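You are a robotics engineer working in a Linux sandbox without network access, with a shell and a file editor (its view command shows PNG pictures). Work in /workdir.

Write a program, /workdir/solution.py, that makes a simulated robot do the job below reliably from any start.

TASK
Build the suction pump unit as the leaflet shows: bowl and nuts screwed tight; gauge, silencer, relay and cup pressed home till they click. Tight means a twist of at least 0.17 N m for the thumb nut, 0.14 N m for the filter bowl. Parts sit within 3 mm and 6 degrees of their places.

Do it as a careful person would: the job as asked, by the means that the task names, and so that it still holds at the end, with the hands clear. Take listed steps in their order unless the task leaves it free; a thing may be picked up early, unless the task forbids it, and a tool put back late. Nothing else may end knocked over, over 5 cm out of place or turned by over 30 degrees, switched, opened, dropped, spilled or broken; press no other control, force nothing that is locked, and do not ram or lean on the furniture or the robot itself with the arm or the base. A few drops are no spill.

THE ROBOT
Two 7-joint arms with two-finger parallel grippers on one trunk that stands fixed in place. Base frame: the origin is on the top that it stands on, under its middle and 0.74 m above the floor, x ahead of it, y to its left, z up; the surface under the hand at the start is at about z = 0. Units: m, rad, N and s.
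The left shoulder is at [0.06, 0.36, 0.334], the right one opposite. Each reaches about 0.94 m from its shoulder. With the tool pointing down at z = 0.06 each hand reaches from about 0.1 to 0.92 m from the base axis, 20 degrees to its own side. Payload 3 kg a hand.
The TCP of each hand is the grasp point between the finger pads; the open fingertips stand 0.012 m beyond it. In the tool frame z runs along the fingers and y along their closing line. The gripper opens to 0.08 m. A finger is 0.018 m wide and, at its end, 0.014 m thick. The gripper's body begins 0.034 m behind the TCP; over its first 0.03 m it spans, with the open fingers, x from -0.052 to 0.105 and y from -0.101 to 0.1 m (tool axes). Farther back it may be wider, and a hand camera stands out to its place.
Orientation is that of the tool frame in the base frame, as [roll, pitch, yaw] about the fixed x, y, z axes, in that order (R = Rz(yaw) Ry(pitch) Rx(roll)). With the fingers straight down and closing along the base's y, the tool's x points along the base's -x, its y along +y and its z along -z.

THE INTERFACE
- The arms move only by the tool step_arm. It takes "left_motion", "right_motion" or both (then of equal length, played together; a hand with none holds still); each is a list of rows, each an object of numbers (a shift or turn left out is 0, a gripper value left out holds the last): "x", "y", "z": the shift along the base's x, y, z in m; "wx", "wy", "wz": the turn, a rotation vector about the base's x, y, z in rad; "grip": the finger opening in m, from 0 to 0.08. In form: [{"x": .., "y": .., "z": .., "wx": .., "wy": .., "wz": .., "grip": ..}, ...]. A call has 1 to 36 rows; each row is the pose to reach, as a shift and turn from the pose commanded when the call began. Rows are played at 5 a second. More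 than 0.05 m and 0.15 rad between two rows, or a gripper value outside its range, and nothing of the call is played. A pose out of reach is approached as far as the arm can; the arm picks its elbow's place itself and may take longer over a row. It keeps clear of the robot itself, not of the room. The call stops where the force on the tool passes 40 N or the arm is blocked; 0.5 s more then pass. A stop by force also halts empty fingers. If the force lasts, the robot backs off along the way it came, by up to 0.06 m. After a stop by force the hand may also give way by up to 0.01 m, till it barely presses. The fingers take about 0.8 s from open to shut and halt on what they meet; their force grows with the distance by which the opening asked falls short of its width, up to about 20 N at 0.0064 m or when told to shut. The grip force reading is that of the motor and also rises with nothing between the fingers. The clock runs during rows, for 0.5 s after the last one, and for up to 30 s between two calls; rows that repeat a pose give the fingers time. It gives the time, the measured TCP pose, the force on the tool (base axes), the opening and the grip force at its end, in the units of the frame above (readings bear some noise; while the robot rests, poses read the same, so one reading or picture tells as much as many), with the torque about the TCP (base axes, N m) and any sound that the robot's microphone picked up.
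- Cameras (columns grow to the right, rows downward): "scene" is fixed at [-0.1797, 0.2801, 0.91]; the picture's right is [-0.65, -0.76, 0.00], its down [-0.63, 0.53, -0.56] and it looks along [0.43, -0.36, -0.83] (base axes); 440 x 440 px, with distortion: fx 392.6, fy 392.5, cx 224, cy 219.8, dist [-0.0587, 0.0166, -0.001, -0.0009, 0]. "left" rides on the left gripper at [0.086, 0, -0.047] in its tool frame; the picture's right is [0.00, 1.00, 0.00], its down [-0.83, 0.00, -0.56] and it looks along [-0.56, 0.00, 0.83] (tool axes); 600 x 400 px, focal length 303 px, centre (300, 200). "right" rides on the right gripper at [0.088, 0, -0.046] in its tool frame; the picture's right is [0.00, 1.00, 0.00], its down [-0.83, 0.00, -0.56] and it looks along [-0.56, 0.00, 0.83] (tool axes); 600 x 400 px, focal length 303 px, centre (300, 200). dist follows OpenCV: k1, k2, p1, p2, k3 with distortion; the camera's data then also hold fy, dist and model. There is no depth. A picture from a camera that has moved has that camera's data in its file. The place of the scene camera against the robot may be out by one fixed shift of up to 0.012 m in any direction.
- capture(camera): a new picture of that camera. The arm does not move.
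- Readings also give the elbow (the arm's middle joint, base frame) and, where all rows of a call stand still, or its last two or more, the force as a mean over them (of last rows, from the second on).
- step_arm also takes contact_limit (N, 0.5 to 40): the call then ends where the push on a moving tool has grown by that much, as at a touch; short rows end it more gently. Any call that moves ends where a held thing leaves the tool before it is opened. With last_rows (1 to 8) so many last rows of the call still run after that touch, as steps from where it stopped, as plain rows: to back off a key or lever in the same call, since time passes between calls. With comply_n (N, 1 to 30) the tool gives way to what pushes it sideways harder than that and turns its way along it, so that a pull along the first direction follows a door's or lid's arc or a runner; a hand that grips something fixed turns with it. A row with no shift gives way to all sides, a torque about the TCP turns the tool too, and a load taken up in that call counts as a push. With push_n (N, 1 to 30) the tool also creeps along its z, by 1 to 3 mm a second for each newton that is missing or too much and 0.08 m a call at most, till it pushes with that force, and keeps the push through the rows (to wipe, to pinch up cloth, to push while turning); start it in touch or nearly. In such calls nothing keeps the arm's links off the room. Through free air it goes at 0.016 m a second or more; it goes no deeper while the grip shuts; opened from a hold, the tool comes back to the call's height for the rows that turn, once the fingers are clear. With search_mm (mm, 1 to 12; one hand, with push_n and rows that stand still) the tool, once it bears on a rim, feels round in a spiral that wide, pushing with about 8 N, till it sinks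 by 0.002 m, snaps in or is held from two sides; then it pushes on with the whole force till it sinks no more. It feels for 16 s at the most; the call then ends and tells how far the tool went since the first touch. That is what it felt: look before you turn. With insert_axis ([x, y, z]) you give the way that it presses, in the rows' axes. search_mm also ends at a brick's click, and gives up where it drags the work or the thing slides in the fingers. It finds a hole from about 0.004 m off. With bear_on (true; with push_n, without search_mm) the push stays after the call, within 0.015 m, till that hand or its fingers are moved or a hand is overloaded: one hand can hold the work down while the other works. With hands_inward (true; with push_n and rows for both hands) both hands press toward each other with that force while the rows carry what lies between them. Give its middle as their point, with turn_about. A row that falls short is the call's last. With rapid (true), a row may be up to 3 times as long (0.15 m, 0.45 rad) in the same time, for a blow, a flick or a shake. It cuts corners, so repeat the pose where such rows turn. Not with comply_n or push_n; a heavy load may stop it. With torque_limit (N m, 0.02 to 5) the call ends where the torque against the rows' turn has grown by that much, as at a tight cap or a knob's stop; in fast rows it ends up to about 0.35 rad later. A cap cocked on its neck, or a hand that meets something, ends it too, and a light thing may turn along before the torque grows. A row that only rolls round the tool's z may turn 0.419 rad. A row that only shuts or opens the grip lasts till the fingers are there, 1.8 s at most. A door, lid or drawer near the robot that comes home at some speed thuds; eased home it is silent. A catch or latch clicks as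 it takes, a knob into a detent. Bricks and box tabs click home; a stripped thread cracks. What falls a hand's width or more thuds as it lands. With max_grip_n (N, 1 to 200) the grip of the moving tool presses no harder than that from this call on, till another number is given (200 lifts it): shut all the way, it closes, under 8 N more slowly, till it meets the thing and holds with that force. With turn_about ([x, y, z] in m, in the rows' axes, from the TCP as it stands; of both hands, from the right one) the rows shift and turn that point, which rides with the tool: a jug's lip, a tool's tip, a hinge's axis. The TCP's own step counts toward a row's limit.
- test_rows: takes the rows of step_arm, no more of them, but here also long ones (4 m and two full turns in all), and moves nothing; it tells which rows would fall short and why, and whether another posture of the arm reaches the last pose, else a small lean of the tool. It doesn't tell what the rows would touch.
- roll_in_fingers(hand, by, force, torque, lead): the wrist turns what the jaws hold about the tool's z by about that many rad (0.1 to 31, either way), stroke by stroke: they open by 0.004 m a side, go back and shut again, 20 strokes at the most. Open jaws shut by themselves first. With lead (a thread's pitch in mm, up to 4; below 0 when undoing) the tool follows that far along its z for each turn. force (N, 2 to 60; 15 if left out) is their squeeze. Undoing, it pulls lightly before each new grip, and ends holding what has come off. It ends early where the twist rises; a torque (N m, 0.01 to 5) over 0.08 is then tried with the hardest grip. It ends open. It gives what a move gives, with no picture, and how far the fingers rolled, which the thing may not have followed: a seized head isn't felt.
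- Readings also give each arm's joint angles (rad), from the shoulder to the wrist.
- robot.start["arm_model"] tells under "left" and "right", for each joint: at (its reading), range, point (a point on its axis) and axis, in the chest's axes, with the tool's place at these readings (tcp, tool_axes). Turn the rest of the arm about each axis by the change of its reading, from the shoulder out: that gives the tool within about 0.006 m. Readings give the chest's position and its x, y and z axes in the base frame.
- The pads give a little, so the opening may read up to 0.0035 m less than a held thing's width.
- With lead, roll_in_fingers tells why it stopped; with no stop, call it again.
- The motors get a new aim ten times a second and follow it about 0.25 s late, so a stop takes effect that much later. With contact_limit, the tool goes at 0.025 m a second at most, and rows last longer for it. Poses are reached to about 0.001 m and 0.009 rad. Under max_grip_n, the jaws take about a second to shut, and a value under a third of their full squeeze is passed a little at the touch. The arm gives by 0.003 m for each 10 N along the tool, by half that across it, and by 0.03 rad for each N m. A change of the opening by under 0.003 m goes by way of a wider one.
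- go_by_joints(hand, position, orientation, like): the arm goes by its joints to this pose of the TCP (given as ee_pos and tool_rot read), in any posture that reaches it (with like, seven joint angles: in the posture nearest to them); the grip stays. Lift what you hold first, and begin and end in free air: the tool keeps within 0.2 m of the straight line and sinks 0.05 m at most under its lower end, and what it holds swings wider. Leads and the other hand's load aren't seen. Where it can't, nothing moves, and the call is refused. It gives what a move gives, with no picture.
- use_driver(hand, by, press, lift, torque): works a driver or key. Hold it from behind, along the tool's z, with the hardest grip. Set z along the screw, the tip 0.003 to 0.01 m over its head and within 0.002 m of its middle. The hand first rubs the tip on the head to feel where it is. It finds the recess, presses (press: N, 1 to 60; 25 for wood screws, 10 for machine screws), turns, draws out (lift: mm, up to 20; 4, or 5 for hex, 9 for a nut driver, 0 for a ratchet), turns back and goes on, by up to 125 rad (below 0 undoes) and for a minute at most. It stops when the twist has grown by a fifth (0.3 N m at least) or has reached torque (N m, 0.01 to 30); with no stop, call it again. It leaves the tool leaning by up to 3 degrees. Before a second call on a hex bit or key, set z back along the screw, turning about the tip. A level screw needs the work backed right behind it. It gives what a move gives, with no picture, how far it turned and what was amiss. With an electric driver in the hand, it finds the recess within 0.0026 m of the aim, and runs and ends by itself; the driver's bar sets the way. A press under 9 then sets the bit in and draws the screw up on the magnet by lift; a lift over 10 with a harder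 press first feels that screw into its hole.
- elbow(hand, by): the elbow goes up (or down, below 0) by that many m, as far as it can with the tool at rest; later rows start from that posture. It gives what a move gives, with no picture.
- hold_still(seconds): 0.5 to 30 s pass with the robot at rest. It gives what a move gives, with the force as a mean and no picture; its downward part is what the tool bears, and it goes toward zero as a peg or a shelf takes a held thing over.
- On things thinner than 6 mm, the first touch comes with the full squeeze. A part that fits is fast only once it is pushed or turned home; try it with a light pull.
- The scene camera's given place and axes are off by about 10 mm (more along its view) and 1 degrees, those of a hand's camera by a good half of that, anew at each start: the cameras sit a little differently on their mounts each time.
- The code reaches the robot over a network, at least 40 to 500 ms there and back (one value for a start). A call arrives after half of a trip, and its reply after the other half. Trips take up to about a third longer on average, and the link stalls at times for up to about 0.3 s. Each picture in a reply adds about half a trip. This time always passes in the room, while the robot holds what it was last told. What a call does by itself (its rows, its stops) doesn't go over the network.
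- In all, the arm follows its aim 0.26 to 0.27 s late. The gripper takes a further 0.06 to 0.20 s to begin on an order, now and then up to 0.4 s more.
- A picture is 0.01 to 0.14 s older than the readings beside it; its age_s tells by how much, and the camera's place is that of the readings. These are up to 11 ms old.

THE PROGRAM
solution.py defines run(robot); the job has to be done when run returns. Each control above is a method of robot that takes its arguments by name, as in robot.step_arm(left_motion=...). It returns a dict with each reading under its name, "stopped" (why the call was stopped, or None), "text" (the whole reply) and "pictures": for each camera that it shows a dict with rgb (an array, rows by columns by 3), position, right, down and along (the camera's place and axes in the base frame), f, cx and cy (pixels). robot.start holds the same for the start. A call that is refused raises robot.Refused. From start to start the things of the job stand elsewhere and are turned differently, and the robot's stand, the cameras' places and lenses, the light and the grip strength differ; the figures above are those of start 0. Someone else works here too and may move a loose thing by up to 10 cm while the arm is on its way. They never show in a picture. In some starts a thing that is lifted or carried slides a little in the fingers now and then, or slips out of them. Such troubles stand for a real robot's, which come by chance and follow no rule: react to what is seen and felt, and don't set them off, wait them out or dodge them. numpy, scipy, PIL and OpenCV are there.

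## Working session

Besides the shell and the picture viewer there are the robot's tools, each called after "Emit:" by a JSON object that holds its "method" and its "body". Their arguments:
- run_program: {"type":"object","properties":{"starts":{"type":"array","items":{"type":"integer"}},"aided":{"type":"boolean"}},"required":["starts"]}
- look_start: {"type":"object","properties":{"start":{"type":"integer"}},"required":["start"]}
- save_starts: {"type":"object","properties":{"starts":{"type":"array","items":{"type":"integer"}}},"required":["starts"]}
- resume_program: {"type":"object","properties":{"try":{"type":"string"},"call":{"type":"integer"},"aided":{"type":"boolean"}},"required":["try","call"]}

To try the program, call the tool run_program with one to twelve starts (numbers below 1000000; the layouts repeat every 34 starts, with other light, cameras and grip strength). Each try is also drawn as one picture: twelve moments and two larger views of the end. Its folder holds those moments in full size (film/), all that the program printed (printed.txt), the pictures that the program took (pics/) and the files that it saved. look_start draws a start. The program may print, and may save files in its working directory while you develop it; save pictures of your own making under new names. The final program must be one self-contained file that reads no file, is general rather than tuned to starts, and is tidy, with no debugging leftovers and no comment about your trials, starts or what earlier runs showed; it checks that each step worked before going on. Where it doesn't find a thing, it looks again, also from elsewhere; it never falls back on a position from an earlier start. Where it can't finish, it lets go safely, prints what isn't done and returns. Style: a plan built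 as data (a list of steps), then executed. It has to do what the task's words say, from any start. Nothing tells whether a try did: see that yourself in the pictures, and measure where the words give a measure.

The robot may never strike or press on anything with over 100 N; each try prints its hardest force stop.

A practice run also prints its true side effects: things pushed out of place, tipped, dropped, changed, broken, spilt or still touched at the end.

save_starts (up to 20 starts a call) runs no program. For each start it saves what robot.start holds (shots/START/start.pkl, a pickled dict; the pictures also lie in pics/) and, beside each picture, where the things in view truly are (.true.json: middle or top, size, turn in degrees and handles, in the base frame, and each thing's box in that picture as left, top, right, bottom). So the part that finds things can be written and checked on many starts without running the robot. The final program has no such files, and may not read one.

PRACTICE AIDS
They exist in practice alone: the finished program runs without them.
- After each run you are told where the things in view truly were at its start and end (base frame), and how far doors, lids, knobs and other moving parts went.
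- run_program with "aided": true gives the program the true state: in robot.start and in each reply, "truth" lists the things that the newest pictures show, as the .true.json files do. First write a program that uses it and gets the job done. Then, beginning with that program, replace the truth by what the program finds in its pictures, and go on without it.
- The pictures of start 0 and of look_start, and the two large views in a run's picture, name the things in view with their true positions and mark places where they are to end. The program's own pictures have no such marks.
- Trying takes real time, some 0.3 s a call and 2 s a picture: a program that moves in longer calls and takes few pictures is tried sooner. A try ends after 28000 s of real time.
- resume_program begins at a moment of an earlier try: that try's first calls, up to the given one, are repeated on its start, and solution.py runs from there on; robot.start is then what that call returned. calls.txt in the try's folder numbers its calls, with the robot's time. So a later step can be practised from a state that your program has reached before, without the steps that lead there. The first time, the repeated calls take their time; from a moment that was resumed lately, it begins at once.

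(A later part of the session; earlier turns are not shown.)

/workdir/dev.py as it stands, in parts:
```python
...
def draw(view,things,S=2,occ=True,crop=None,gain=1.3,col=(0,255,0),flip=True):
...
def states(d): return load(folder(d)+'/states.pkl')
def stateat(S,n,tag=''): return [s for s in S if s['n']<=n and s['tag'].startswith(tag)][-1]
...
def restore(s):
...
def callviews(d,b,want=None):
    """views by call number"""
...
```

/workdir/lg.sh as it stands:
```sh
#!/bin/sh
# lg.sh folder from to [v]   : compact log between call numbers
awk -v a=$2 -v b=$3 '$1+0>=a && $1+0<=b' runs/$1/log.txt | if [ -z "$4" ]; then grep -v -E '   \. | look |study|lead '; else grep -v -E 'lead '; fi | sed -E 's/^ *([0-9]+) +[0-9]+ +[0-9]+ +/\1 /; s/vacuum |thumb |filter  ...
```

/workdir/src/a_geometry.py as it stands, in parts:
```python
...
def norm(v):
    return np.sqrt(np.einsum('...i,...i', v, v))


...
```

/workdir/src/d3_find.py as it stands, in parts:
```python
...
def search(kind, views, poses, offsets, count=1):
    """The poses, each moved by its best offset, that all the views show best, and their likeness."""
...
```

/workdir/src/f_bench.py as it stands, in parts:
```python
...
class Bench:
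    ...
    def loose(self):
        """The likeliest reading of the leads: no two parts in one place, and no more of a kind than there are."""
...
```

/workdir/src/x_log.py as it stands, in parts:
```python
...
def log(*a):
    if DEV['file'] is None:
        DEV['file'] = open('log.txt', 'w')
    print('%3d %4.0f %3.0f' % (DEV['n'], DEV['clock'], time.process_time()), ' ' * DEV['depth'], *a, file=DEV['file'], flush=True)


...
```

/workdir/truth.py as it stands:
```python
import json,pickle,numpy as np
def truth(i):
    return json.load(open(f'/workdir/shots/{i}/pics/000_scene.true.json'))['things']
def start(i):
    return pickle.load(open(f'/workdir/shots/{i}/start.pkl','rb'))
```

```bash
cd /workdir && W=170 ./lg.sh 030_start239 505 660 | grep -v "travel right\|\.\. " | head -70
```

```text
519 measure bowl left
524 refit_chassis (view#520, view#524) = 0.0004402
524 SITS at 26.2 <bowl [300 -225 50] t0 y-68 err[-0.9 -0.6 1.0]> <chassis [271 -186 41] t0 y7 err[-0.2 -0.0 -0.2]>
524 carry_out silencer
524 find silencer
524 examine <silencer [420 -530 16] t105 y106 err[-5.5 11.1 8.4] T90>
529 = (<silencer [426 -541 8] t90 y5 err[0.0 0.1 -0.1]>)
529 = <silencer [426 -541 8] t90 y5 err[0.0 0.1 -0.1]>
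529 best None = None
529 make_room <silencer [426 -541 8] t90 y5 err[0.0 0.1 -0.1]> [316.9 -137.6 19.0]
529 snatching  = r:None t10 c3.2
529 pick <silencer [426 -541 8] t90 y5 err[0.0 0.1 -0.1]> r:None t10 c3.2
537 !! pick  the hand met something on its way down
538 find silencer
538 examine <silencer [426 -541 8] t90 y5 err[10.0 6.1 -0.1]>
543 = (<silencer [415 -546 8] t89 y5 err[-0.5 0.6 0.2]>)
543 = <silencer [415 -546 8] t89 y5 err[-0.5 0.6 0.2]>
543 best None = None
543 make_room <silencer [415 -546 8] t89 y5 err[-0.5 0.6 0.2]> [316.9 -137.6 19.0]
543 snatching  = r:None t20 c4.8
543 pick <silencer [415 -546 8] t89 y5 err[-0.5 0.6 0.2]> r:None t20 c4.8
553 close_on right <silencer [416 -547 8] t89 y5 err[-0.2 0.3 0.2]> [412.2 -547.1 15.5] None = g108/24.1/w16
554 set_down 
564 find silencer
564 examine <silencer [319 13 16] t89 y-25 err[-2.2 1.5 0.3]>
568 = (<silencer [321 12 17] t90 y-41 err[-0.3 0.3 0.7]>)
568 = <silencer [321 12 17] t90 y-41 err[-0.3 0.3 0.7]>
568 best None = (r:g90/14.0/w16 t0 c0.6, pass>g0/40.0/w16 c0.7, l:g0/40.0/w16 t0 c0.5)
568 pick <silencer [321 12 17] t90 y-41 err[-0.3 0.3 0.7]> r:g90/14.0/w16 t0 c0.6
575 close_on right <silencer [321 13 17] t90 y48 err[-0.3 1.0 0.7]> [326.0 19.0 23.7] 0.0156 = g90/11.8/w16
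576 best hold right g90/11.8/w16 = (pass>g0/40.0/w16 c0.3, l:g0/40.0/w16 t0 c0.5)
576 hand_over pass>g0/40.0/w16 c0.3
582 regard (view#581, view#582) = 0.000616
582 in hand was <silencer [416 10 296] t33 y137 err[0.2 -1.1 -0.0]> now <silencer [416 10 296] t33 y137 err[-0.1 -0.7 0.1]>
586 close_on left <silencer [416 10 296] t33 y137 err[-0.1 -0.7 0.1]> [418.2 19.7 311.3] 0.0156 = g0/40.6/w16
589 best hold left g0/40.6/w16 = (l:g0/40.6/w16 t0 c0.5)
589 insert silencer l:g0/40.6/w16 t0 c0.5
598 regard (view#598, view#595) = 0.0006622
598 in hand was <silencer [318 -137 127] t0 y-158 err[-0.4 0.7 -0.1]> now <silencer [318 -137 127] t0 y-158 err[-0.3 0.5 0.5]>
598 refit_chassis (view#598, view#595) (<silencer [318 -137 127] t0 y-158 err[-0.3 0.5 0.5]>) = 0.0007882
603 measure silencer left
608 refit_chassis (view#604, view#608) = 0.0007451
608 SITS at 15.5 <silencer [317 -137 37] t0 y-157 err[-0.3 0.5 0.5]> <chassis [271 -186 41] t0 y8 err[-0.2 -0.1 -0.2]>
608 = True
608 press silencer
608 carry_out gauge
608 find gauge
608 examine <gauge [246 421 22] t37 y-44 err[-239.2 982.1 0.7] T91>
613 = ()
613 examine <gauge [62 272 24] t19 y-122 err[-423.1 832.7 3.1] T91>
619 = (<gauge [55 286 26] t71 y-57 err[-429.9 846.9 4.6] T91>)
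619 = <gauge [55 286 26] t71 y-57 err[-429.9 846.9 4.6] T91>
619 best None = None
619 make_room <gauge [55 286 26] t71 y-57 err[-429.9 846.9 4.6] T91> [231.8 -233.7 20.5]
619 snatching  = None
619 !! make_room  the hands have no room at the gauge
619 find gauge
619 examine <gauge [55 286 26] t71 y-57 err[-429.9 846.9 4.6] T91>
624 = (<gauge [56 289 27] t85 y-44 err[-429.0 849.7 5.9] T91>)
624 = <gauge [56 289 27] t85 y-44 err[-429.0 849.7 5.9] T91>
624 best None = None
624 make_room <gauge [56 289 27] t85 y-44 err[-429.0 849.7 5.9] T91> [231.8 -233.7 20.5]
624 snatching  = None
624 !! make_room  the hands have no room at the gauge
624 find gauge
624 examine <gauge [56 289 27] t85 y-44 err[-429.0 849.7 5.9] T91>
634 = ()
634 examine <gauge [62 -278 24] t21 y28 err[-422.8 282.7 3.0] T91>
646 = (<gauge [56 -293 20] t67 y84 err[-429.0 267.8 -1.1] T91>)
646 = <gauge [56 -293 20] t67 y84 err[-429.0 267.8 -1.1] T91>
```

```bash
cd /workdir && W=170 ./lg.sh 030_start239 528 540 v | grep -v study;  echo; W=170 ./lg.sh 030_start239 700 935 | grep -v "travel right\|\.\. " | head -80
```

```text
529 look [ 0.42  -0.53   0.016] 0.16 0.58 None = view#529
529 = (<silencer [426 -541 8] t90 y5 err[0.0 0.1 -0.1]>)
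529 = <silencer [426 -541 8] t90 y5 err[0.0 0.1 -0.1]>
529 best None = None
529 make_room <silencer [426 -541 8] t90 y5 err[0.0 0.1 -0.1]> [316.9 -137.6 19.0]
529 snatching  = r:None t10 c3.2
529 pick <silencer [426 -541 8] t90 y5 err[0.0 0.1 -0.1]> r:None t10 c3.2
530 . r grip 32.0 > [380.4 -477.6 170.0] F [-1.  0.  1.] o31.7 g0   
533 . r rows3 [1.4 -49.5 1.6] lim8 > [427.8 -541.5 120.4] F [-0. -0. -0.] o31.7 g0   
536 . r rows5 [0.3 -1.2 -80.7] lim6 > [429.0 -542.5 39.8] F [ 1. -0. -1.] o31.7 g0   
537 . r rows9 [-0.7 -0.2 -25.1] lim4 > [429.5 -543.5 28.9] F [-0.  0.  2.] o31.7 g0 STOP row 6 (right hand): the force on the tool changed by as much as was asked
537 !! pick  the hand met something on its way down
537 .. make_room  the hand met something on its way down
538 . r rows5 [-0.7 -0.0 90.9] lim10 > [429.6 -543.1 119.9] F [-0. -1. -1.] o31.7 g0   
538 find silencer
538 examine <silencer [426 -541 8] t90 y5 err[10.0 6.1 -0.1]>
539 . r rows3 [0.2 50.4 0.2] lim8 > [429.5 -492.3 118.2] F [ 0. -0.  0.] o31.7 g0   

706 = ()
706 examine <gauge [55 -281 18] t33 y37 err[-429.9 280.2 -2.9] T91>
711 = ()
711 examine <gauge [-30 -118 30] t158 y179 err[-515.3 443.5 9.0] T91>
726 = ()
726 examine <gauge [62 -269 22] t40 y86 err[-422.6 291.9 0.8] T91>
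734 = ()
734 examine <gauge [553 -195 22] t77 y-174 err[67.7 365.9 1.5] T91>
742 = ()
745 examine <gauge [182 -270 24] t19 y67 err[-302.9 290.6 3.1] T91>
749 = ()
749 examine <gauge [61 -274 24] t22 y39 err[-423.6 286.7 3.2] T91>
758 = ()
758 examine <gauge [534 -46 19] t55 y-97 err[49.3 515.4 -2.0] T91>
768 = (<gauge [554 -57 18] t30 y-163 err[69.1 504.1 -3.0] T91>)
768 = <gauge [554 -57 18] t30 y-163 err[69.1 504.1 -3.0] T91>
768 best None = None
768 make_room <gauge [554 -57 18] t30 y-163 err[69.1 504.1 -3.0] T91> [231.8 -233.7 20.5]
768 snatching  = None
768 !! make_room  the hands have no room at the gauge
768 find gauge
768 examine <gauge [554 -57 18] t30 y-163 err[69.1 504.1 -3.0] T91>
773 = (<gauge [556 -46 18] t31 y179 err[71.5 514.9 -3.2] T91>)
773 = <gauge [556 -46 18] t31 y179 err[71.5 514.9 -3.2] T91>
773 best None = None
773 make_room <gauge [556 -46 18] t31 y179 err[71.5 514.9 -3.2] T91> [231.8 -233.7 20.5]
773 snatching  = None
773 !! make_room  the hands have no room at the gauge
773 find gauge
773 examine <gauge [556 -46 18] t31 y179 err[71.5 514.9 -3.2] T91>
779 = ()
779 examine <gauge [687 459 22] t73 y-96 err[201.7 1020.4 1.3] T91>
788 = ()
788 examine <gauge [532 -2 23] t23 y-171 err[47.2 559.1 1.8] T91>
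795 = ()
795 examine <gauge [539 -56 20] t0 y6 err[53.5 504.6 -0.5] T91>
801 = (<gauge [549 -60 32] t41 y-143 err[63.9 501.1 10.9] T91>)
801 = <gauge [549 -60 32] t41 y-143 err[63.9 501.1 10.9] T91>
801 best None = None
801 make_room <gauge [549 -60 32] t41 y-143 err[63.9 501.1 10.9] T91> [231.8 -233.7 20.5]
801 snatching  = l:None t58 c5.6
801 pick <gauge [549 -60 32] t41 y-143 err[63.9 501.1 10.9] T91> l:None t58 c5.6
809 !! pick  the gauge is no longer where it was
810 find gauge
810 examine <gauge [543 -14 33] t33 y-96 err[57.6 547.4 11.8] T91>
818 = (<gauge [545 -14 29] t18 y-136 err[60.1 546.6 8.0] T91>)
818 = <gauge [545 -14 29] t18 y-136 err[60.1 546.6 8.0] T91>
818 best None = None
818 make_room <gauge [545 -14 29] t18 y-136 err[60.1 546.6 8.0] T91> [231.8 -233.7 20.5]
818 snatching  = l:None t57 c7.1
818 pick <gauge [545 -14 29] t18 y-136 err[60.1 546.6 8.0] T91> l:None t57 c7.1
829 !! pick  the hand met something on its way down
830 find gauge
830 examine <gauge [545 -14 29] t18 y-136 err[60.1 546.6 8.0] T91>
839 = ()
839 examine <gauge [707 308 23] t73 y-126 err[221.6 868.5 1.6] T91>
848 = ()
848 examine <gauge [380 382 22] t37 y-83 err[-104.7 942.6 0.6] T91>
854 = ()
854 examine <gauge [181 -102 30] t162 y-82 err[-304.5 458.8 8.8] T91>
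860 = ()
860 examine <gauge [271 -88 30] t163 y-69 err[-213.5 472.7 8.9] T91>
864 = ()
864 examine <gauge [594 179 19] t56 y-120 err[109.4 740.4 -2.0] T91>
871 = ()
873 examine <gauge [409 -40 23] t70 y43 err[-76.2 520.6 1.5] T91>
878 = ()
878 examine <gauge [549 -60 32] t41 y-143 err[63.9 501.1 10.9] T91>
882 = ()
882 examine <gauge [488 -549 24] t91 y-99 err[2.9 11.5 3.0]>
892 = (<gauge [485 -560 21] t92 y-118 err[0.4 0.9 0.2]>)
892 = <gauge [485 -560 21] t92 y-118 err[0.4 0.9 0.2]>
892 best None = (r:g45/37.9/w42 t49 c4.2, pass>g180/4.0/w7 c0.5, pass>g0/40.0/w42 c0.9, r:g0/40.0/w42 t0 c8.9)
892 pick <gauge [485 -560 21] t92 y-118 err[0.4 0.9 0.2]> r:g45/37.9/w42 t49 c4.2
904 close_on right <gauge [486 -560 21] t92 y-138 err[0.5 0.6 0.2]> [476.6 -545.1 25.4] 0.0416 = g45/37.7/w42
905 best hold right g45/37.7/w42 = (pass>g180/4.0/w7 c0.5, pass>g0/40.0/w42 c0.9, r:g0/40.0/w42 t0 c8.9)
905 hand_over pass>g180/4.0/w7 c0.5
914 regard (view#913, view#914) = 0.0003768
914 in hand was <gauge [454 44 378] t132 y150 err[0.6 -0.9 0.3]> now <gauge [453 44 378] t132 y150 err[0.4 -0.9 0.1]>
919 !! close_on left <gauge [453 44 378] t132 y150 err[0.4 -0.9 0.1]> [451.1 56.1 389.1] 0.0074 the fingers missed the gauge
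```

```bash
cd /workdir && cat src/d3_find.py src/d2_colour.py; W=200 ./lg.sh 030_start239 914 930 v | grep -v study
```

```text
# ---------------------------------------------------------------- finding the parts

BOARD_TOP = 0.008


@cache
def stances(kind):
    """The poses in which a part may rest on a level face, with its middle above the origin."""
    rots = []
    for tilt in kind.tilts:
        level = tilt in (0, 180)
        span = 360 / (kind.sides or 360) if level else 180 if tilt == 90 and kind.flips else 360
        rots += [turn(2, np.radians(bearing)) @ turn(1, np.radians(tilt)) for bearing in np.arange(0, span, 15)]
    rots = np.array(rots)
    origins = -rots @ kind.shape.middle
    origins[:, 2] = -(kind.shape.corners @ rots[:, 2].T).min(0)
    return frame(rots, origins)


def facing(view, poses, kind):
    """The poses of a round part, spun about its axis to show the camera the same side always."""
    if kind.sides:
        return poses
    eye = np.einsum('nji,nj->ni', poses[:, :3, :3], view.eye - poses[:, :3, 3])
    return poses @ spin(np.arctan2(eye[:, 1], eye[:, 0]))


def search(kind, views, poses, offsets, count=1):
    """The poses, each moved by its best offset, that all the views show best, and their likeness."""
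    middle = apply(poses, [kind.shape.middle]).mean((0, 1))
    total = np.ones((len(poses), len(offsets)))
    for view in views:
        shifts = np.rint(view.project(middle + offsets) - view.project(middle)).astype(int).clip(-PAD, PAD)
        shifts, index = np.unique(shifts, axis=0, return_inverse=True)
        total *= likeness(view, kind.shape, facing(view, poses, kind), shifts)[:, index.ravel()] + 0.01
    best = np.argsort(-total.max(1))[:count]
    return shift(offsets[total[best].argmax(1)]) @ poses[best], total[best].max(1) ** (1 / len(views))


def merit(thing, views):
    """How well the views bear out a thing at its pose, from 0 to 1."""
    scores = []
    for view in views:
        paint, _, clear = (part[0, 0] for part in scan(view, thing.shape, thing.pose[None]))
        match = Match(view, thing, 1.5, pitch=2.0)
        scores.append(paint * clear * (match.weight * np.exp(-match.miss ** 2)).sum() / (len(match.miss) + 3))
    return float(np.exp(np.log(np.array(scores) + 0.01).mean()))


def patches(view, paint, least, greatest):
    """The middles of the patches of a paint whose radius, on the table, lies between two sizes in millimetres."""
    layer = layers(view)[LAYERS[paint], PAD:-PAD, PAD:-PAD]
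    mask = cv2.morphologyEx((layer > 130).astype(np.uint8), cv2.MORPH_CLOSE, np.ones((3, 3)))
    depth = cv2.distanceTransform(mask, cv2.DIST_L2, 3)
    v, u = np.nonzero((depth == cv2.dilate(depth, np.ones((7, 7)))) & (depth > 1.5))
    uv = np.c_[u, v] + 0.5
    spots = view.on_level(uv, 0.02)
    pixel = ((spots - view.eye) @ view.pose[:3, 2]) / view.focal
    radius, kept = depth[v, u] * pixel, []
    for k in np.argsort(-radius):
        if radius[k] > least * MM and pixel[k] < 0.0018 and all(
                norm(spots[k] - spots[j]) > max(0.01, 1.3 * radius[j]) for j in kept):
            kept.append(k)
    return uv[[k for k in kept if radius[k] < greatest * MM]]


def sightings(view, name, allowed):
    """Parts of one kind that a picture may show, each with its merit. allowed() tells which places to try."""
    kind, found = KINDS[name], []
    for paint, sizes in kind.marks.items():
        uvs = patches(view, paint, *sizes)
        poses = np.vstack([shift(0, 0, perch * MM) @ stances(kind) for perch in kind.perches])
        anchors = apply(poses, [kind.shape.centre_of(paint)])[:, 0]
        slack = 0.04 if kind.shape.radius > 0.05 else 0.012
        offsets = lattice(ticks(slack, 0.003), ticks(slack, 0.003), [0])
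        for uv in uvs[allowed(view.on_level(uvs, 0.02))]:
            spots = view.on_level(np.tile(uv, (len(anchors), 1)), anchors[:, 2:])
            best, scores = search(kind, [view], shift(spots - anchors) @ poses, offsets, 2)
            for pose in best[scores > 0.12]:
                resting = pose, [1, 1, 0.003, 0.2, 0.2, 1], np.eye(3)
                thing = fit(Thing(name, kind.shape, pose), [view], (3, 2, 1.5), prior=resting)
                found.append((merit(thing, [view]), thing))
    return found


def flipped(thing):
    """A part whose ends are alike, counted from its other end."""
    return thing.at(thing.pose @ about(thing.shape.middle, turn(0, np.pi)))


def levelled(thing):
    """A part set flat on its foot on the table or a board, or None if it is far from that."""
    rot = swing(thing.axis, UP) @ thing.pose[:3, :3]
    pose = frame(rot, thing.centre - rot @ thing.shape.middle)
    level = min((0, BOARD_TOP), key=lambda z: abs(z - pose[2, 3]))
    if angle_between(thing.axis, UP) > 0.3 or abs(level - pose[2, 3]) > 0.004:
        return None
    pose[2, 3] = level
    return thing.at(pose)


def polish(thing, views, freedom=FREE, occluders=()):
    """A part fitted to the pictures, after a search for its spin and then again from near its place."""
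    kind = KINDS[thing.name]
    thing = fit(thing, views, (4, 3, 2), freedom, occluders)
    spins = np.arange(0, 2 * np.pi / kind.sides, 0.06) if kind.sides else [0.0]
    offsets = lattice(*[ticks(0.002, 0.001)] * 3) * freedom[:3]
    pose = search(kind, views, thing.pose @ spin(spins), np.unique(offsets, axis=0))[0][0]
    return fit(thing.at(pose), views, (2, 1.5, 1.5), freedom, occluders)


def study(name, views, centre, occluders=(), reach=0.012):
    """The pose of a part near a point that some close pictures bear out best, and its merit."""
    kind = KINDS[name]
    poses = stances(kind).copy()
    poses[:, :3, 3] += centre - apply(poses, [kind.shape.middle])[:, 0]
    rough = search(kind, views, poses, lattice(*[ticks(reach, 0.004)] * 3), 24)[0]
    results = []
    for pose in search(kind, views, rough, lattice(*[ticks(0.003, 0.0015)] * 3), 6)[0]:
        thing = polish(Thing(name, kind.shape, pose), views, FREE, occluders)
        thing = flipped(thing) if kind.flips and thing.axis[2] < 0 else thing
        sunk = max(0, -thing.bottom - 0.001)
        results.append((merit(thing, views) * (1 + 0.05 * thing.axis[2] ** 9) * np.exp(-sunk / 0.01), thing))
    for thing in [flat for _, thing in sorted(results, key=first, reverse=True) if (flat := levelled(thing))][:2]:
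        thing = polish(thing, views, FLAT, occluders)
        results.append((1.2 * merit(thing, views), thing))
    return max(results, key=first)


# ---------------------------------------------------------------- colours and templates

# Redness and blueness against green, their spread along and across that tint, and the range of log brightness.
PAINTS = {
    'red': (0.52, -0.03, 0.10, 0.03, -1.2, 2), 'orange': (0.37, -0.25, 0.10, 0.035, -0.9, 2),
    'bronze': (0.34, -0.25, 0.07, 0.025, -0.8, 0.4), 'brass': (0.19, -0.43, 0.075, 0.045, -1.1, 2),
    'amber': (0.33, -0.36, 0.08, 0.05, -0.8, 2),
    'wood': (0.16, -0.20, 0.04, 0.02, -0.8, 2), 'blue': (-0.28, 0.42, 0.08, 0.04, -1, 2),
    'glass': (-0.13, 0.13, 0.05, 0.015, -0.45, 2), 'sky': (-0.12, 0.08, 0.035, 0.012, -0.6, 2),
    'slate': (-0.07, 0.10, 0.03, 0.018, -1.5, -0.2), 'dark': (0.0, 0.02, 0.07, 0.05, -9, -0.7),
    'white': (0.0, -0.015, 0.04, 0.025, 0.18, 2), 'cream': (0.012, -0.042, 0.02, 0.015, -0.55, 2),
    'dial': (0.02, -0.03, 0.09, 0.04, -0.45, 2), 'grey': (0.0, -0.005, 0.05, 0.04, -0.6, 2), 'steel': (-0.01, 0.03, 0.07, 0.06, -0.65, 2),
    'hole': (0.0, 0.01, 9, 9, -9, -0.4), 'any': (0.0, 0.01, 9, 9, -9, 9)}
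LAYERS = {paint: k for k, paint in enumerate(PAINTS)}
PLAIN = ('cream', 'dial', 'grey', 'steel', 'hole', 'any')
BEARINGS, PAD = 8, 64


def grey_of(rgb):
    """The commonest near-neutral colour of a picture, which is that of the table and the walls."""
    pixels = rgb[:300:4, ::4].reshape(-1, 3).astype(float)
    pixels = np.vstack([pixels[(pixels.min(1) > 50) & (pixels.max(1) < 250)], np.ones(3)])
    tints, grey = pixels / pixels.mean(1, keepdims=True), np.ones(3)
    for width in (0.12, 0.06, 0.04, 0.04):
        weight = np.exp(-(norm(tints - grey) / width) ** 2)
        grey = weight @ tints / weight.sum()
    return grey


def colour_features(rgb, grey):
    """Redness and blueness against green, and log brightness against the table nearby, for each pixel."""
    balanced = cv2.GaussianBlur(rgb.astype(np.float32), (0, 0), 0.7) / grey.astype(np.float32)
    red, green, blue = cv2.split(cv2.resize(balanced, None, fx=1 / 8, fy=1 / 8, interpolation=cv2.INTER_AREA) + 1)
    ground = (blue < 1.03 * green) & (blue > 0.55 * green) & (red < 1.4 * green) & (red > 0.5 * np.percentile(red, 70))
    weight = ground.astype(np.float32) + np.float32(1e-4)
    for _ in range(2):
        total, count = (cv2.GaussianBlur(a, (0, 0), 3.5) + 0.05 * cv2.GaussianBlur(a, (0, 0), 12)
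                        for a in (weight * red, weight))
        level = total / count
        weight = ground / (1 + (np.log(red / level) / 0.12) ** 2) + np.float32(1e-4)
    red, green, blue = cv2.split(balanced)
    level, bright = cv2.resize(level, red.shape[::-1]), np.maximum(np.maximum(red, green), blue)
    scale = bright + 0.15 * level
    return (red - green) / scale, (blue - green) / scale, np.log((bright + 0.05 * level) / (1.05 * level))


@lru_cache(7)
def layers(view):
    """For each pixel of a padded picture, how well it matches each paint, and an edge of each bearing."""
    red, blue, light = colour_features(view.rgb, np.median(view.camera.greys, 0))
    maps = []
    for r, b, along, athwart, low, high in PAINTS.values():
        c, s = unit([r, b]).astype(np.float32)
        miss = ((((red - r) * c + (blue - b) * s) / along) ** 2 + (((blue - b) * c - (red - r) * s) / athwart) ** 2
                + (np.maximum(np.maximum(low - light, light - high), 0) / 0.07) ** 2)
        maps.append(1 / (1 + (miss / 4) ** 2))
    logs = cv2.GaussianBlur(np.log(view.rgb + np.float32(25)), (0, 0), 1.0)
    dx, dy = (cv2.Sobel(logs, -1, *order) / 8 for order in ((1, 0), (0, 1)))
    xx, xy, yy = (np.einsum('...i,...i', *pair) for pair in ((dx, dx), (dx, dy), (dy, dy)))
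    energy, coherence = xx + yy, np.hypot(xx - yy, 2 * xy) + 1e-9
    ridge = energy / (energy + 0.025 ** 2) * np.sqrt(energy / (cv2.dilate(energy, np.ones((5, 5))) + 1e-9))
    for bearing in np.arange(BEARINGS, dtype=np.float32) * np.pi / BEARINGS:
        agreement = ((xx - yy) * np.cos(2 * bearing) + 2 * xy * np.sin(2 * bearing)) / coherence
        maps.append(ridge * np.maximum(agreement, 0) ** 2)
    stack = np.full((len(maps), *(view.size[::-1] + 2 * PAD)), 50, np.uint8)
    fingers = np.zeros(view.size[::-1], np.uint8)
    for solid in view.hands[0].shape.solids:
        corners = view.project(apply(view.tool, np.vstack([solid.lower, solid.upper])))
        cv2.fillConvexPoly(fingers, cv2.convexHull(corners.astype(np.int32)), 1)
    for layer, values in zip(stack, maps):
        layer[PAD:-PAD, PAD:-PAD] = np.where(fingers, 50, 255 * values)
    return stack


@cache
def template(shape, direction):
    """Where a shape seen from a direction has its paints, its edges, and the background just outside it."""
    count = 48 if shape.radius < 0.08 else 120
    eye = shape.middle + unit(direction) * max(0.22, 2.5 * shape.radius)
    facing = (shape.normals * unit(eye - shape.skin)).sum(1)
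    seen = np.flatnonzero(facing > 0.05)
    seen = seen[~shape.hides(eye, shape.skin[seen])]
    area = {paint: facing[seen][shape.paints[seen] == paint].sum() for paint in set(shape.paints[seen])}
    weights = facing[seen] * [(0.01 if paint == 'any' else area[paint] ** -0.5) for paint in shape.paints[seen]]
    faces = seen[np.argsort(shape.paints[seen], kind='stable')]
    faces = faces[spread(weights[np.argsort(shape.paints[seen], kind='stable')], count)[0]]

    index = shape.edges_from(eye)
    tail, run = shape.tail[index], shape.head[index] - shape.tail[index]
    which, t = spread(norm(np.cross(run, unit(eye - tail))), 6 * count)
    points, run, owners = tail[which] + t * run[which], unit(run[which]), shape.owner[index][which]
    seen = ~shape.hides(eye, points)
    points, run, owners = points[seen], run[seen], owners[seen]
    edges = spread(np.ones(len(points)), count)[0]

    aside = unit(np.cross(run, eye - points)) * max(0.003, 0.06 * shape.radius)
    halo, paints = np.vstack([points + aside, points - aside]), np.tile([shape.solids[k].paint for k in owners], 2)
    outside = ~shape.hides(eye, 2 * halo - eye)
    vivid = outside & ~np.isin(paints, PLAIN)
    ring = spread(vivid + 1e-6 * outside + 1e-12, count // 2)[0]
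    ring_layers = [LAYERS[paint if vivid.any() else 'white'] for paint in paints[ring]]
    return (np.vstack([shape.skin[faces], points[edges], halo[ring]]), run[edges],
            np.array([LAYERS[paint] for paint in shape.paints[faces]] + [0] * count + ring_layers))


def scan(view, shape, poses, shifts=((0, 0),), thinning=1):
    """How well a picture shows a shape at each pose, moved by each shift in pixels: paint, edges and clear halo."""
    back = np.einsum('nji,nj->ni', poses[:, :3, :3], view.eye - poses[:, :3, 3]) - shape.middle
    directions, which = np.unique(np.rint(unit(back) * (7 if shape.radius < 0.08 else 2)), axis=0, return_inverse=True)
    points, run, layer = (np.array(part)[which.ravel(), ::thinning]
                          for part in zip(*[template(shape, tuple(d)) for d in directions]))
    count, rot = run.shape[1], np.swapaxes(poses[:, :3, :3], 1, 2)
    points = points @ rot + poses[:, None, :3, 3]
    normal = across(view, points[:, count:2 * count], run @ rot)[1]
    bearing = np.rint(np.arctan2(normal[..., 1], normal[..., 0]) / np.pi * BEARINGS).astype(int) % BEARINGS
    layer[:, count:2 * count] = len(PAINTS) + bearing
    stack, shifts = layers(view), np.asarray(shifts)
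    reach = np.abs(shifts).max()
    uv = np.clip(np.floor(view.project(points)) + PAD, reach, view.size + 2 * PAD - 1 - reach).astype(int)
    flat = (layer * stack.shape[1] + uv[..., 1]) * stack.shape[2] + uv[..., 0]
    values = stack.take(flat.T[:, :, None].astype(np.int32) + (shifts @ [1, stack.shape[2]]).astype(np.int32))
    paint, edges, halo = (part.sum(0, np.uint16) / (255 * len(part)) for part in np.split(values, [count, 2 * count]))
    return paint, edges, 1 - halo


def likeness(view, shape, poses, shifts=((0, 0),)):
    paint, edges, clear = scan(view, shape, poses, shifts)
    return paint * edges * clear


914 regard (view#913, view#914) = 0.0003768
914 in hand was <gauge [454 44 378] t132 y150 err[0.6 -0.9 0.3]> now <gauge [453 44 378] t132 y150 err[0.4 -0.9 0.1]>
916 . l rows2 [4.0 -25.3 -22.1] lim5 > [447.0 75.8 408.2] F [-1.  1. -0.] o24.1 g0   
917 . l rows10 [4.1 -19.7 -19.1] lim5 > [450.0 54.7 388.7] F [-0.  0. -0.] o24.1 g0   
918 . l grip 0.0 > [450.1 54.7 388.9] F [-0.  0.  0.] o13.9 g33   
919 . l grip 24.1 > [450.1 54.8 388.8] F [-0. -0.  0.] o24.3 g0   
919 !! close_on left <gauge [453 44 378] t132 y150 err[0.4 -0.9 0.1]> [451.1 56.1 389.1] 0.0074 the fingers missed the gauge
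919 .. hand_over  the fingers missed the gauge
920 . l rows7 [-16.8 88.8 80.6] lim10 > [433.0 144.8 468.7] F [ 0.  0. -0.] o24.3 g0   
920 .. carry_out  the fingers missed the gauge
920 set_down 
926 . r rows5 [0.4 0.1 -85.3] lim3 > [320.4 10.1 58.4] F [-0. -0. -1.] o40.5 g33   
927 . r rows18 [-0.4 -0.1 -26.9] lim2 > [320.1 9.8 34.0] F [-0.  0.  0.] o40.5 g33 STOP row 18 (right hand): the force on the tool changed by as much as was asked
928 . r grip 54.7 > [320.2 9.8 34.0] F [-1.  0.  0.] o54.5 g0   
929 . r rows6 [-0.0 -0.0 109.5] lim10 > [320.0 9.4 144.1] F [0. 1. 0.] o54.5 g0   
930 END
```

```bash
cd /workdir && cat > t104.py <<'E'
import re,glob,numpy as np,collections
D=collections.defaultdict(lambda:[[],[]])
for f in glob.glob('keep/0[23][790]_*/log.txt'):
    if '/020_' in f: continue
    for l in open(f):
        m=re.search(r'study (.*?) = \(([-\d.e]+), <.*? \[(.*?)\] .*? err\[(.*?)\]',l)
        if m:
            e=np.linalg.norm(np.array(m[4].split(),float));D[m[1]][int(e>8)].append((float(m[2]),f[5:17],l.split()[0],m[3]))
for k,(t,j) in D.items():
    t.sort();j.sort(reverse=True)
    print(k,len(t),'true low',[round(x[0],2) for x in t[:9]],'med %.2f'%t[len(t)//2][0],'| junk',len(j),[round(x[0],2) for x in j[:10]])
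    print('     ',[x[1:] for x in j[:3]],[x[1:] for x in t[:2]])
E
python3 t104.py
```

```text
vacuum gauge 72 true low [0.2, 0.48, 0.49, 0.51, 0.51, 0.53, 0.53, 0.54, 0.55] med 0.76 | junk 448 [0.27, 0.27, 0.27, 0.27, 0.27, 0.27, 0.26, 0.26, 0.26, 0.26]
      [('030_start239', '624', '56 289 27'), ('030_start242', '593', '41 285 30'), ('029_start231', '367', '53 -288 18')] [('030_start239', '529', '436 -479 21'), ('027_start181', '621', '497 -313 21')]
rubber pad 51 true low [0.75, 0.77, 0.77, 0.79, 0.8, 0.81, 0.82, 0.82, 0.83] med 0.89 | junk 36 [0.19, 0.18, 0.16, 0.16, 0.13, 0.13, 0.12, 0.12, 0.12, 0.12]
      [('030_start239', '52', '405 269 17'), ('030_start239', '854', '403 348 22'), ('030_start244', '279', '405 335 13')] [('027_start184', '60', '455 88 12'), ('030_start252', '56', '455 88 12')]
thumb nut 191 true low [0.19, 0.32, 0.35, 0.38, 0.43, 0.43, 0.44, 0.44, 0.45] med 0.75 | junk 38 [0.22, 0.17, 0.17, 0.16, 0.16, 0.15, 0.15, 0.14, 0.13, 0.13]
      [('030_start239', '529', '446 -475 21'), ('030_start238', '457', '411 -301 11'), ('030_start238', '453', '409 -300 16')] [('029_start226', '179', '230 109 14'), ('030_start269', '163', '251 237 10')]
valve coil 64 true low [0.39, 0.43, 0.43, 0.45, 0.45, 0.46, 0.47, 0.47, 0.48] med 0.83 | junk 88 [0.32, 0.31, 0.31, 0.3, 0.3, 0.29, 0.28, 0.27, 0.27, 0.27]
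      [('030_start247', '88', '201 221 39'), ('030_start238', '124', '106 160 39'), ('030_start238', '60', '107 160 40')] [('030_start244', '452', '96 -482 11'), ('030_start244', '435', '96 -482 11')]
filter element 52 true low [0.39, 0.41, 0.47, 0.47, 0.48, 0.54, 0.56, 0.6, 0.6] med 0.72 | junk 231 [0.28, 0.26, 0.25, 0.24, 0.22, 0.21, 0.21, 0.2, 0.2, 0.2]
      [('030_start267', '147', '530 -206 35'), ('029_start225', '82', '197 -209 13'), ('030_start242', '547', '517 -339 29')] [('029_start231', '308', '448 -411 25'), ('030_start262', '370', '199 -402 9')]
vacuum pump 47 true low [0.33, 0.36, 0.41, 0.42, 0.42, 0.43, 0.46, 0.48, 0.5] med 0.64 | junk 289 [0.28, 0.28, 0.27, 0.25, 0.24, 0.24, 0.24, 0.24, 0.24, 0.24]
      [('030_start244', '360', '100 -426 31'), ('030_start239', '619', '66 268 38'), ('030_start239', '624', '67 279 34')] [('030_start262', '93', '77 -74 30'), ('027_start178', '92', '106 8 35')]
clamp plate 87 true low [0.26, 0.37, 0.39, 0.44, 0.49, 0.53, 0.53, 0.53, 0.54] med 0.73 | junk 22 [0.39, 0.31, 0.27, 0.26, 0.24, 0.1, 0.04, 0.04, 0.03, 0.03]
      [('027_start181', '90', '430 71 23'), ('027_start171', '86', '442 67 30'), ('030_start244', '140', '443 67 31')] [('029_start219', '127', '432 -321 19'), ('029_start226', '122', '430 24 23')]
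relay 73 true low [0.41, 0.44, 0.44, 0.46, 0.46, 0.47, 0.49, 0.49, 0.5] med 0.66 | junk 26 [0.15, 0.14, 0.14, 0.13, 0.13, 0.13, 0.12, 0.11, 0.11, 0.11]
      [('030_start247', '515', '164 -450 24'), ('030_start268', '299', '281 -502 24'), ('029_start217', '517', '271 -540 22')] [('027_start175', '172', '319 102 24'), ('030_start252', '713', '276 -38 25')]
bronze silencer 100 true low [0.35, 0.4, 0.43, 0.44, 0.44, 0.45, 0.45, 0.45, 0.46] med 0.63 | junk 11 [0.26, 0.19, 0.16, 0.14, 0.13, 0.12, 0.11, 0.11, 0.11, 0.1]
      [('029_start226', '799', '290 35 24'), ('029_start217', '441', '262 -542 13'), ('027_start184', '740', '188 -296 28')] [('030_start258', '573', '275 -313 17'), ('030_start258', '525', '162 -450 8')]
filter bowl 48 true low [0.31, 0.39, 0.47, 0.49, 0.52, 0.54, 0.56, 0.57, 0.57] med 0.68 | junk 1 [0.04]
      [('030_start262', '370', '149 -494 27')] [('027_start180', '508', '266 73 33'), ('030_start267', '165', '365 -405 32')]
suction cup 60 true low [0.48, 0.52, 0.53, 0.54, 0.56, 0.58, 0.59, 0.59, 0.59] med 0.79 | junk 2 [0.08, 0.06]
      [('029_start225', '610', '99 -677 6'), ('027_start188', '330', '397 -397 25')] [('030_start252', '642', '279 -27 20'), ('027_start184', '359', '495 -524 11')]
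```

```bash
cd /workdir && W=330 ./lg.sh 030_start244 352 412 v | grep -E "TEST|snatching|REFUSED|examine|= \(" | cut -c1-330 | head -30; sed -n 120,192p src/x_log.py | grep -n "lead" 
```

```text
353 examine <coil [103 -481 17] t90 y117>
360 study pump = (0.285, <pump [100 -426 31] t90 y-48 err[-252.1 -308.1 -19.6] T0>)
360 study pump = (0.2265, <pump [102 -440 34] t21 y-173 err[-250.3 -321.6 -16.7] T0>)
360 study coil = (0.483, <coil [96 -482 12] t90 y-47 err[-2.6 0.1 -1.3]>)
360 study gauge = (0.1667, <gauge [127 -473 32] t18 y-16 err[-231.8 -133.3 14.1] T39>)
360 = (<coil [96 -482 12] t90 y-47 err[-2.6 0.1 -1.3]>)
360 snatching  = None
360 examine <coil [96 -482 12] t90 y-47 err[-2.6 0.1 -1.3]>
364 study pump = (0.2215, <pump [94 -437 32] t3 y169 err[-258.4 -319.4 -18.6] T0>)
364 study coil = (0.4488, <coil [96 -482 11] t90 y-46 err[-2.5 0.0 -1.5]>)
364 = (<coil [96 -482 11] t90 y-46 err[-2.5 0.0 -1.5]>)
364 snatching  = None
364 examine <coil [96 -482 11] t90 y-46 err[-2.5 0.0 -1.5]>
368 study coil = (0.4547, <coil [97 -482 12] t90 y-46 err[-2.4 0.0 -1.2]>)
368 = (<coil [97 -482 12] t90 y-46 err[-2.4 0.0 -1.2]>)
368 snatching  = r:None t56 c11.9
377 TEST right hand would fall short: row 6, 7 (row 6: the arm would meet the robot's body; short by 0.014 m and 0.0 rad; no clear posture reaches the last pose from here; it does with the tool turned by [0.052, 0.244, -0.052] rad about the base axes)
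377 examine <coil [97 -482 12] t90 y-46 err[-2.4 0.0 -1.2]>
386 study coil = (0.466, <coil [97 -482 12] t90 y-46 err[-1.8 0.0 -1.0]>)
386 = (<coil [97 -482 12] t90 y-46 err[-1.8 0.0 -1.0]>)
386 snatching  = r:None t56 c15.8
394 TEST right hand would fall short: row 7 (row 7: the arm would meet the robot's body; short by 0.007 m and 0.0 rad; no clear posture reaches the last pose from here; it does with the tool turned by [0.052, 0.244, -0.052] rad about the base axes)
394 examine <coil [97 -482 12] t90 y-46 err[-1.8 0.0 -1.0]>
403 study coil = (0.4716, <coil [97 -482 12] t90 y-45 err[-2.0 0.1 -1.0]>)
403 = (<coil [97 -482 12] t90 y-45 err[-2.0 0.1 -1.0]>)
403 snatching  = r:None t56 c20.1
410 TEST right hand would fall short: row 6, 7 (row 6: the arm would meet the robot's body; short by 0.007 m and 0.0 rad; no clear posture reaches the last pose from here; it does with the tool turned by [0.052, 0.244, -0.052] rad about the base axes)
410 examine <coil [97 -482 12] t90 y-45 err[-2.0 0.1 -1.0]>
43:        log('  lead %.2f' % self.leads[t], show(t))
44:    log('  missing', self.missing(), 'spare', len(self.leads) - len(self.loose()))
```

```bash
cd /workdir && cat > t105.py <<'E'
from dev import *
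d='030_start239';S=states(d);b=restore(stateat(S,524));V=callviews(d,b,range(525,530))
print(list(V),[(t.name,(t.centre*1e3).round(),round(s,2)) for t,s in b.leads.items() if 'gauge' in t.name])
g=[t for t in b.loose() if 'gauge' in t.name]
cv2.imwrite('pics/a.png',np.hstack([draw(v,g,S=1) for v in V.values()]))
E
python3 t105.py; grep -h " lead " keep/030_start239/log.txt | head -5 | cut -c1-200
```

```text
[526, 529] [('vacuum gauge', array([ 424., -461.,   25.]), 0.23), ('vacuum gauge', array([  62., -278.,   24.]), 0.37), ('vacuum gauge', array([380., 382.,  22.]), 0.26), ('vacuum gauge', array([246., 421.,  22.]), 0.5), ('vacuum gauge', array([ 439., -479.,   25.]), 0.61), ('vacuum gauge', array([ 553., -195.,   22.]), 0.27), ('vacuum gauge', array([ 545., -293.,   24.]), 0.21), ('vacuum gauge', array([ 557., -223.,   25.]), 0.23), ('vacuum gauge', array([ 92., 283.,  24.]), 0.28), ('vacuum gauge', array([ 62., 272.,  24.]), 0.38), ('vacuum gauge', array([531.,  -4.,  24.]), 0.34)]
 47   89  16    lead 0.91 <clamp plate [440 75 23] t0 y91 err[-0.1 0.3 -0.4]>
 47   89  16    lead 0.84 <thumb nut [119 -21 12] t17 y162 err[-0.2 0.8 5.3] T0>
 47   89  16    lead 0.79 <rubber pad [393 216 10] t1 y-7 err[-0.7 -2.2 3.8]>
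 47   89  16    lead 0.79 <filter element [459 -291 21] t20 y78 err[0.2 -2.5 6.2] T0>
 47   89  16    lead 0.74 <thumb nut [469 -200 10] t1 y-5 err[-1.0 -2.4 3.5]>
```

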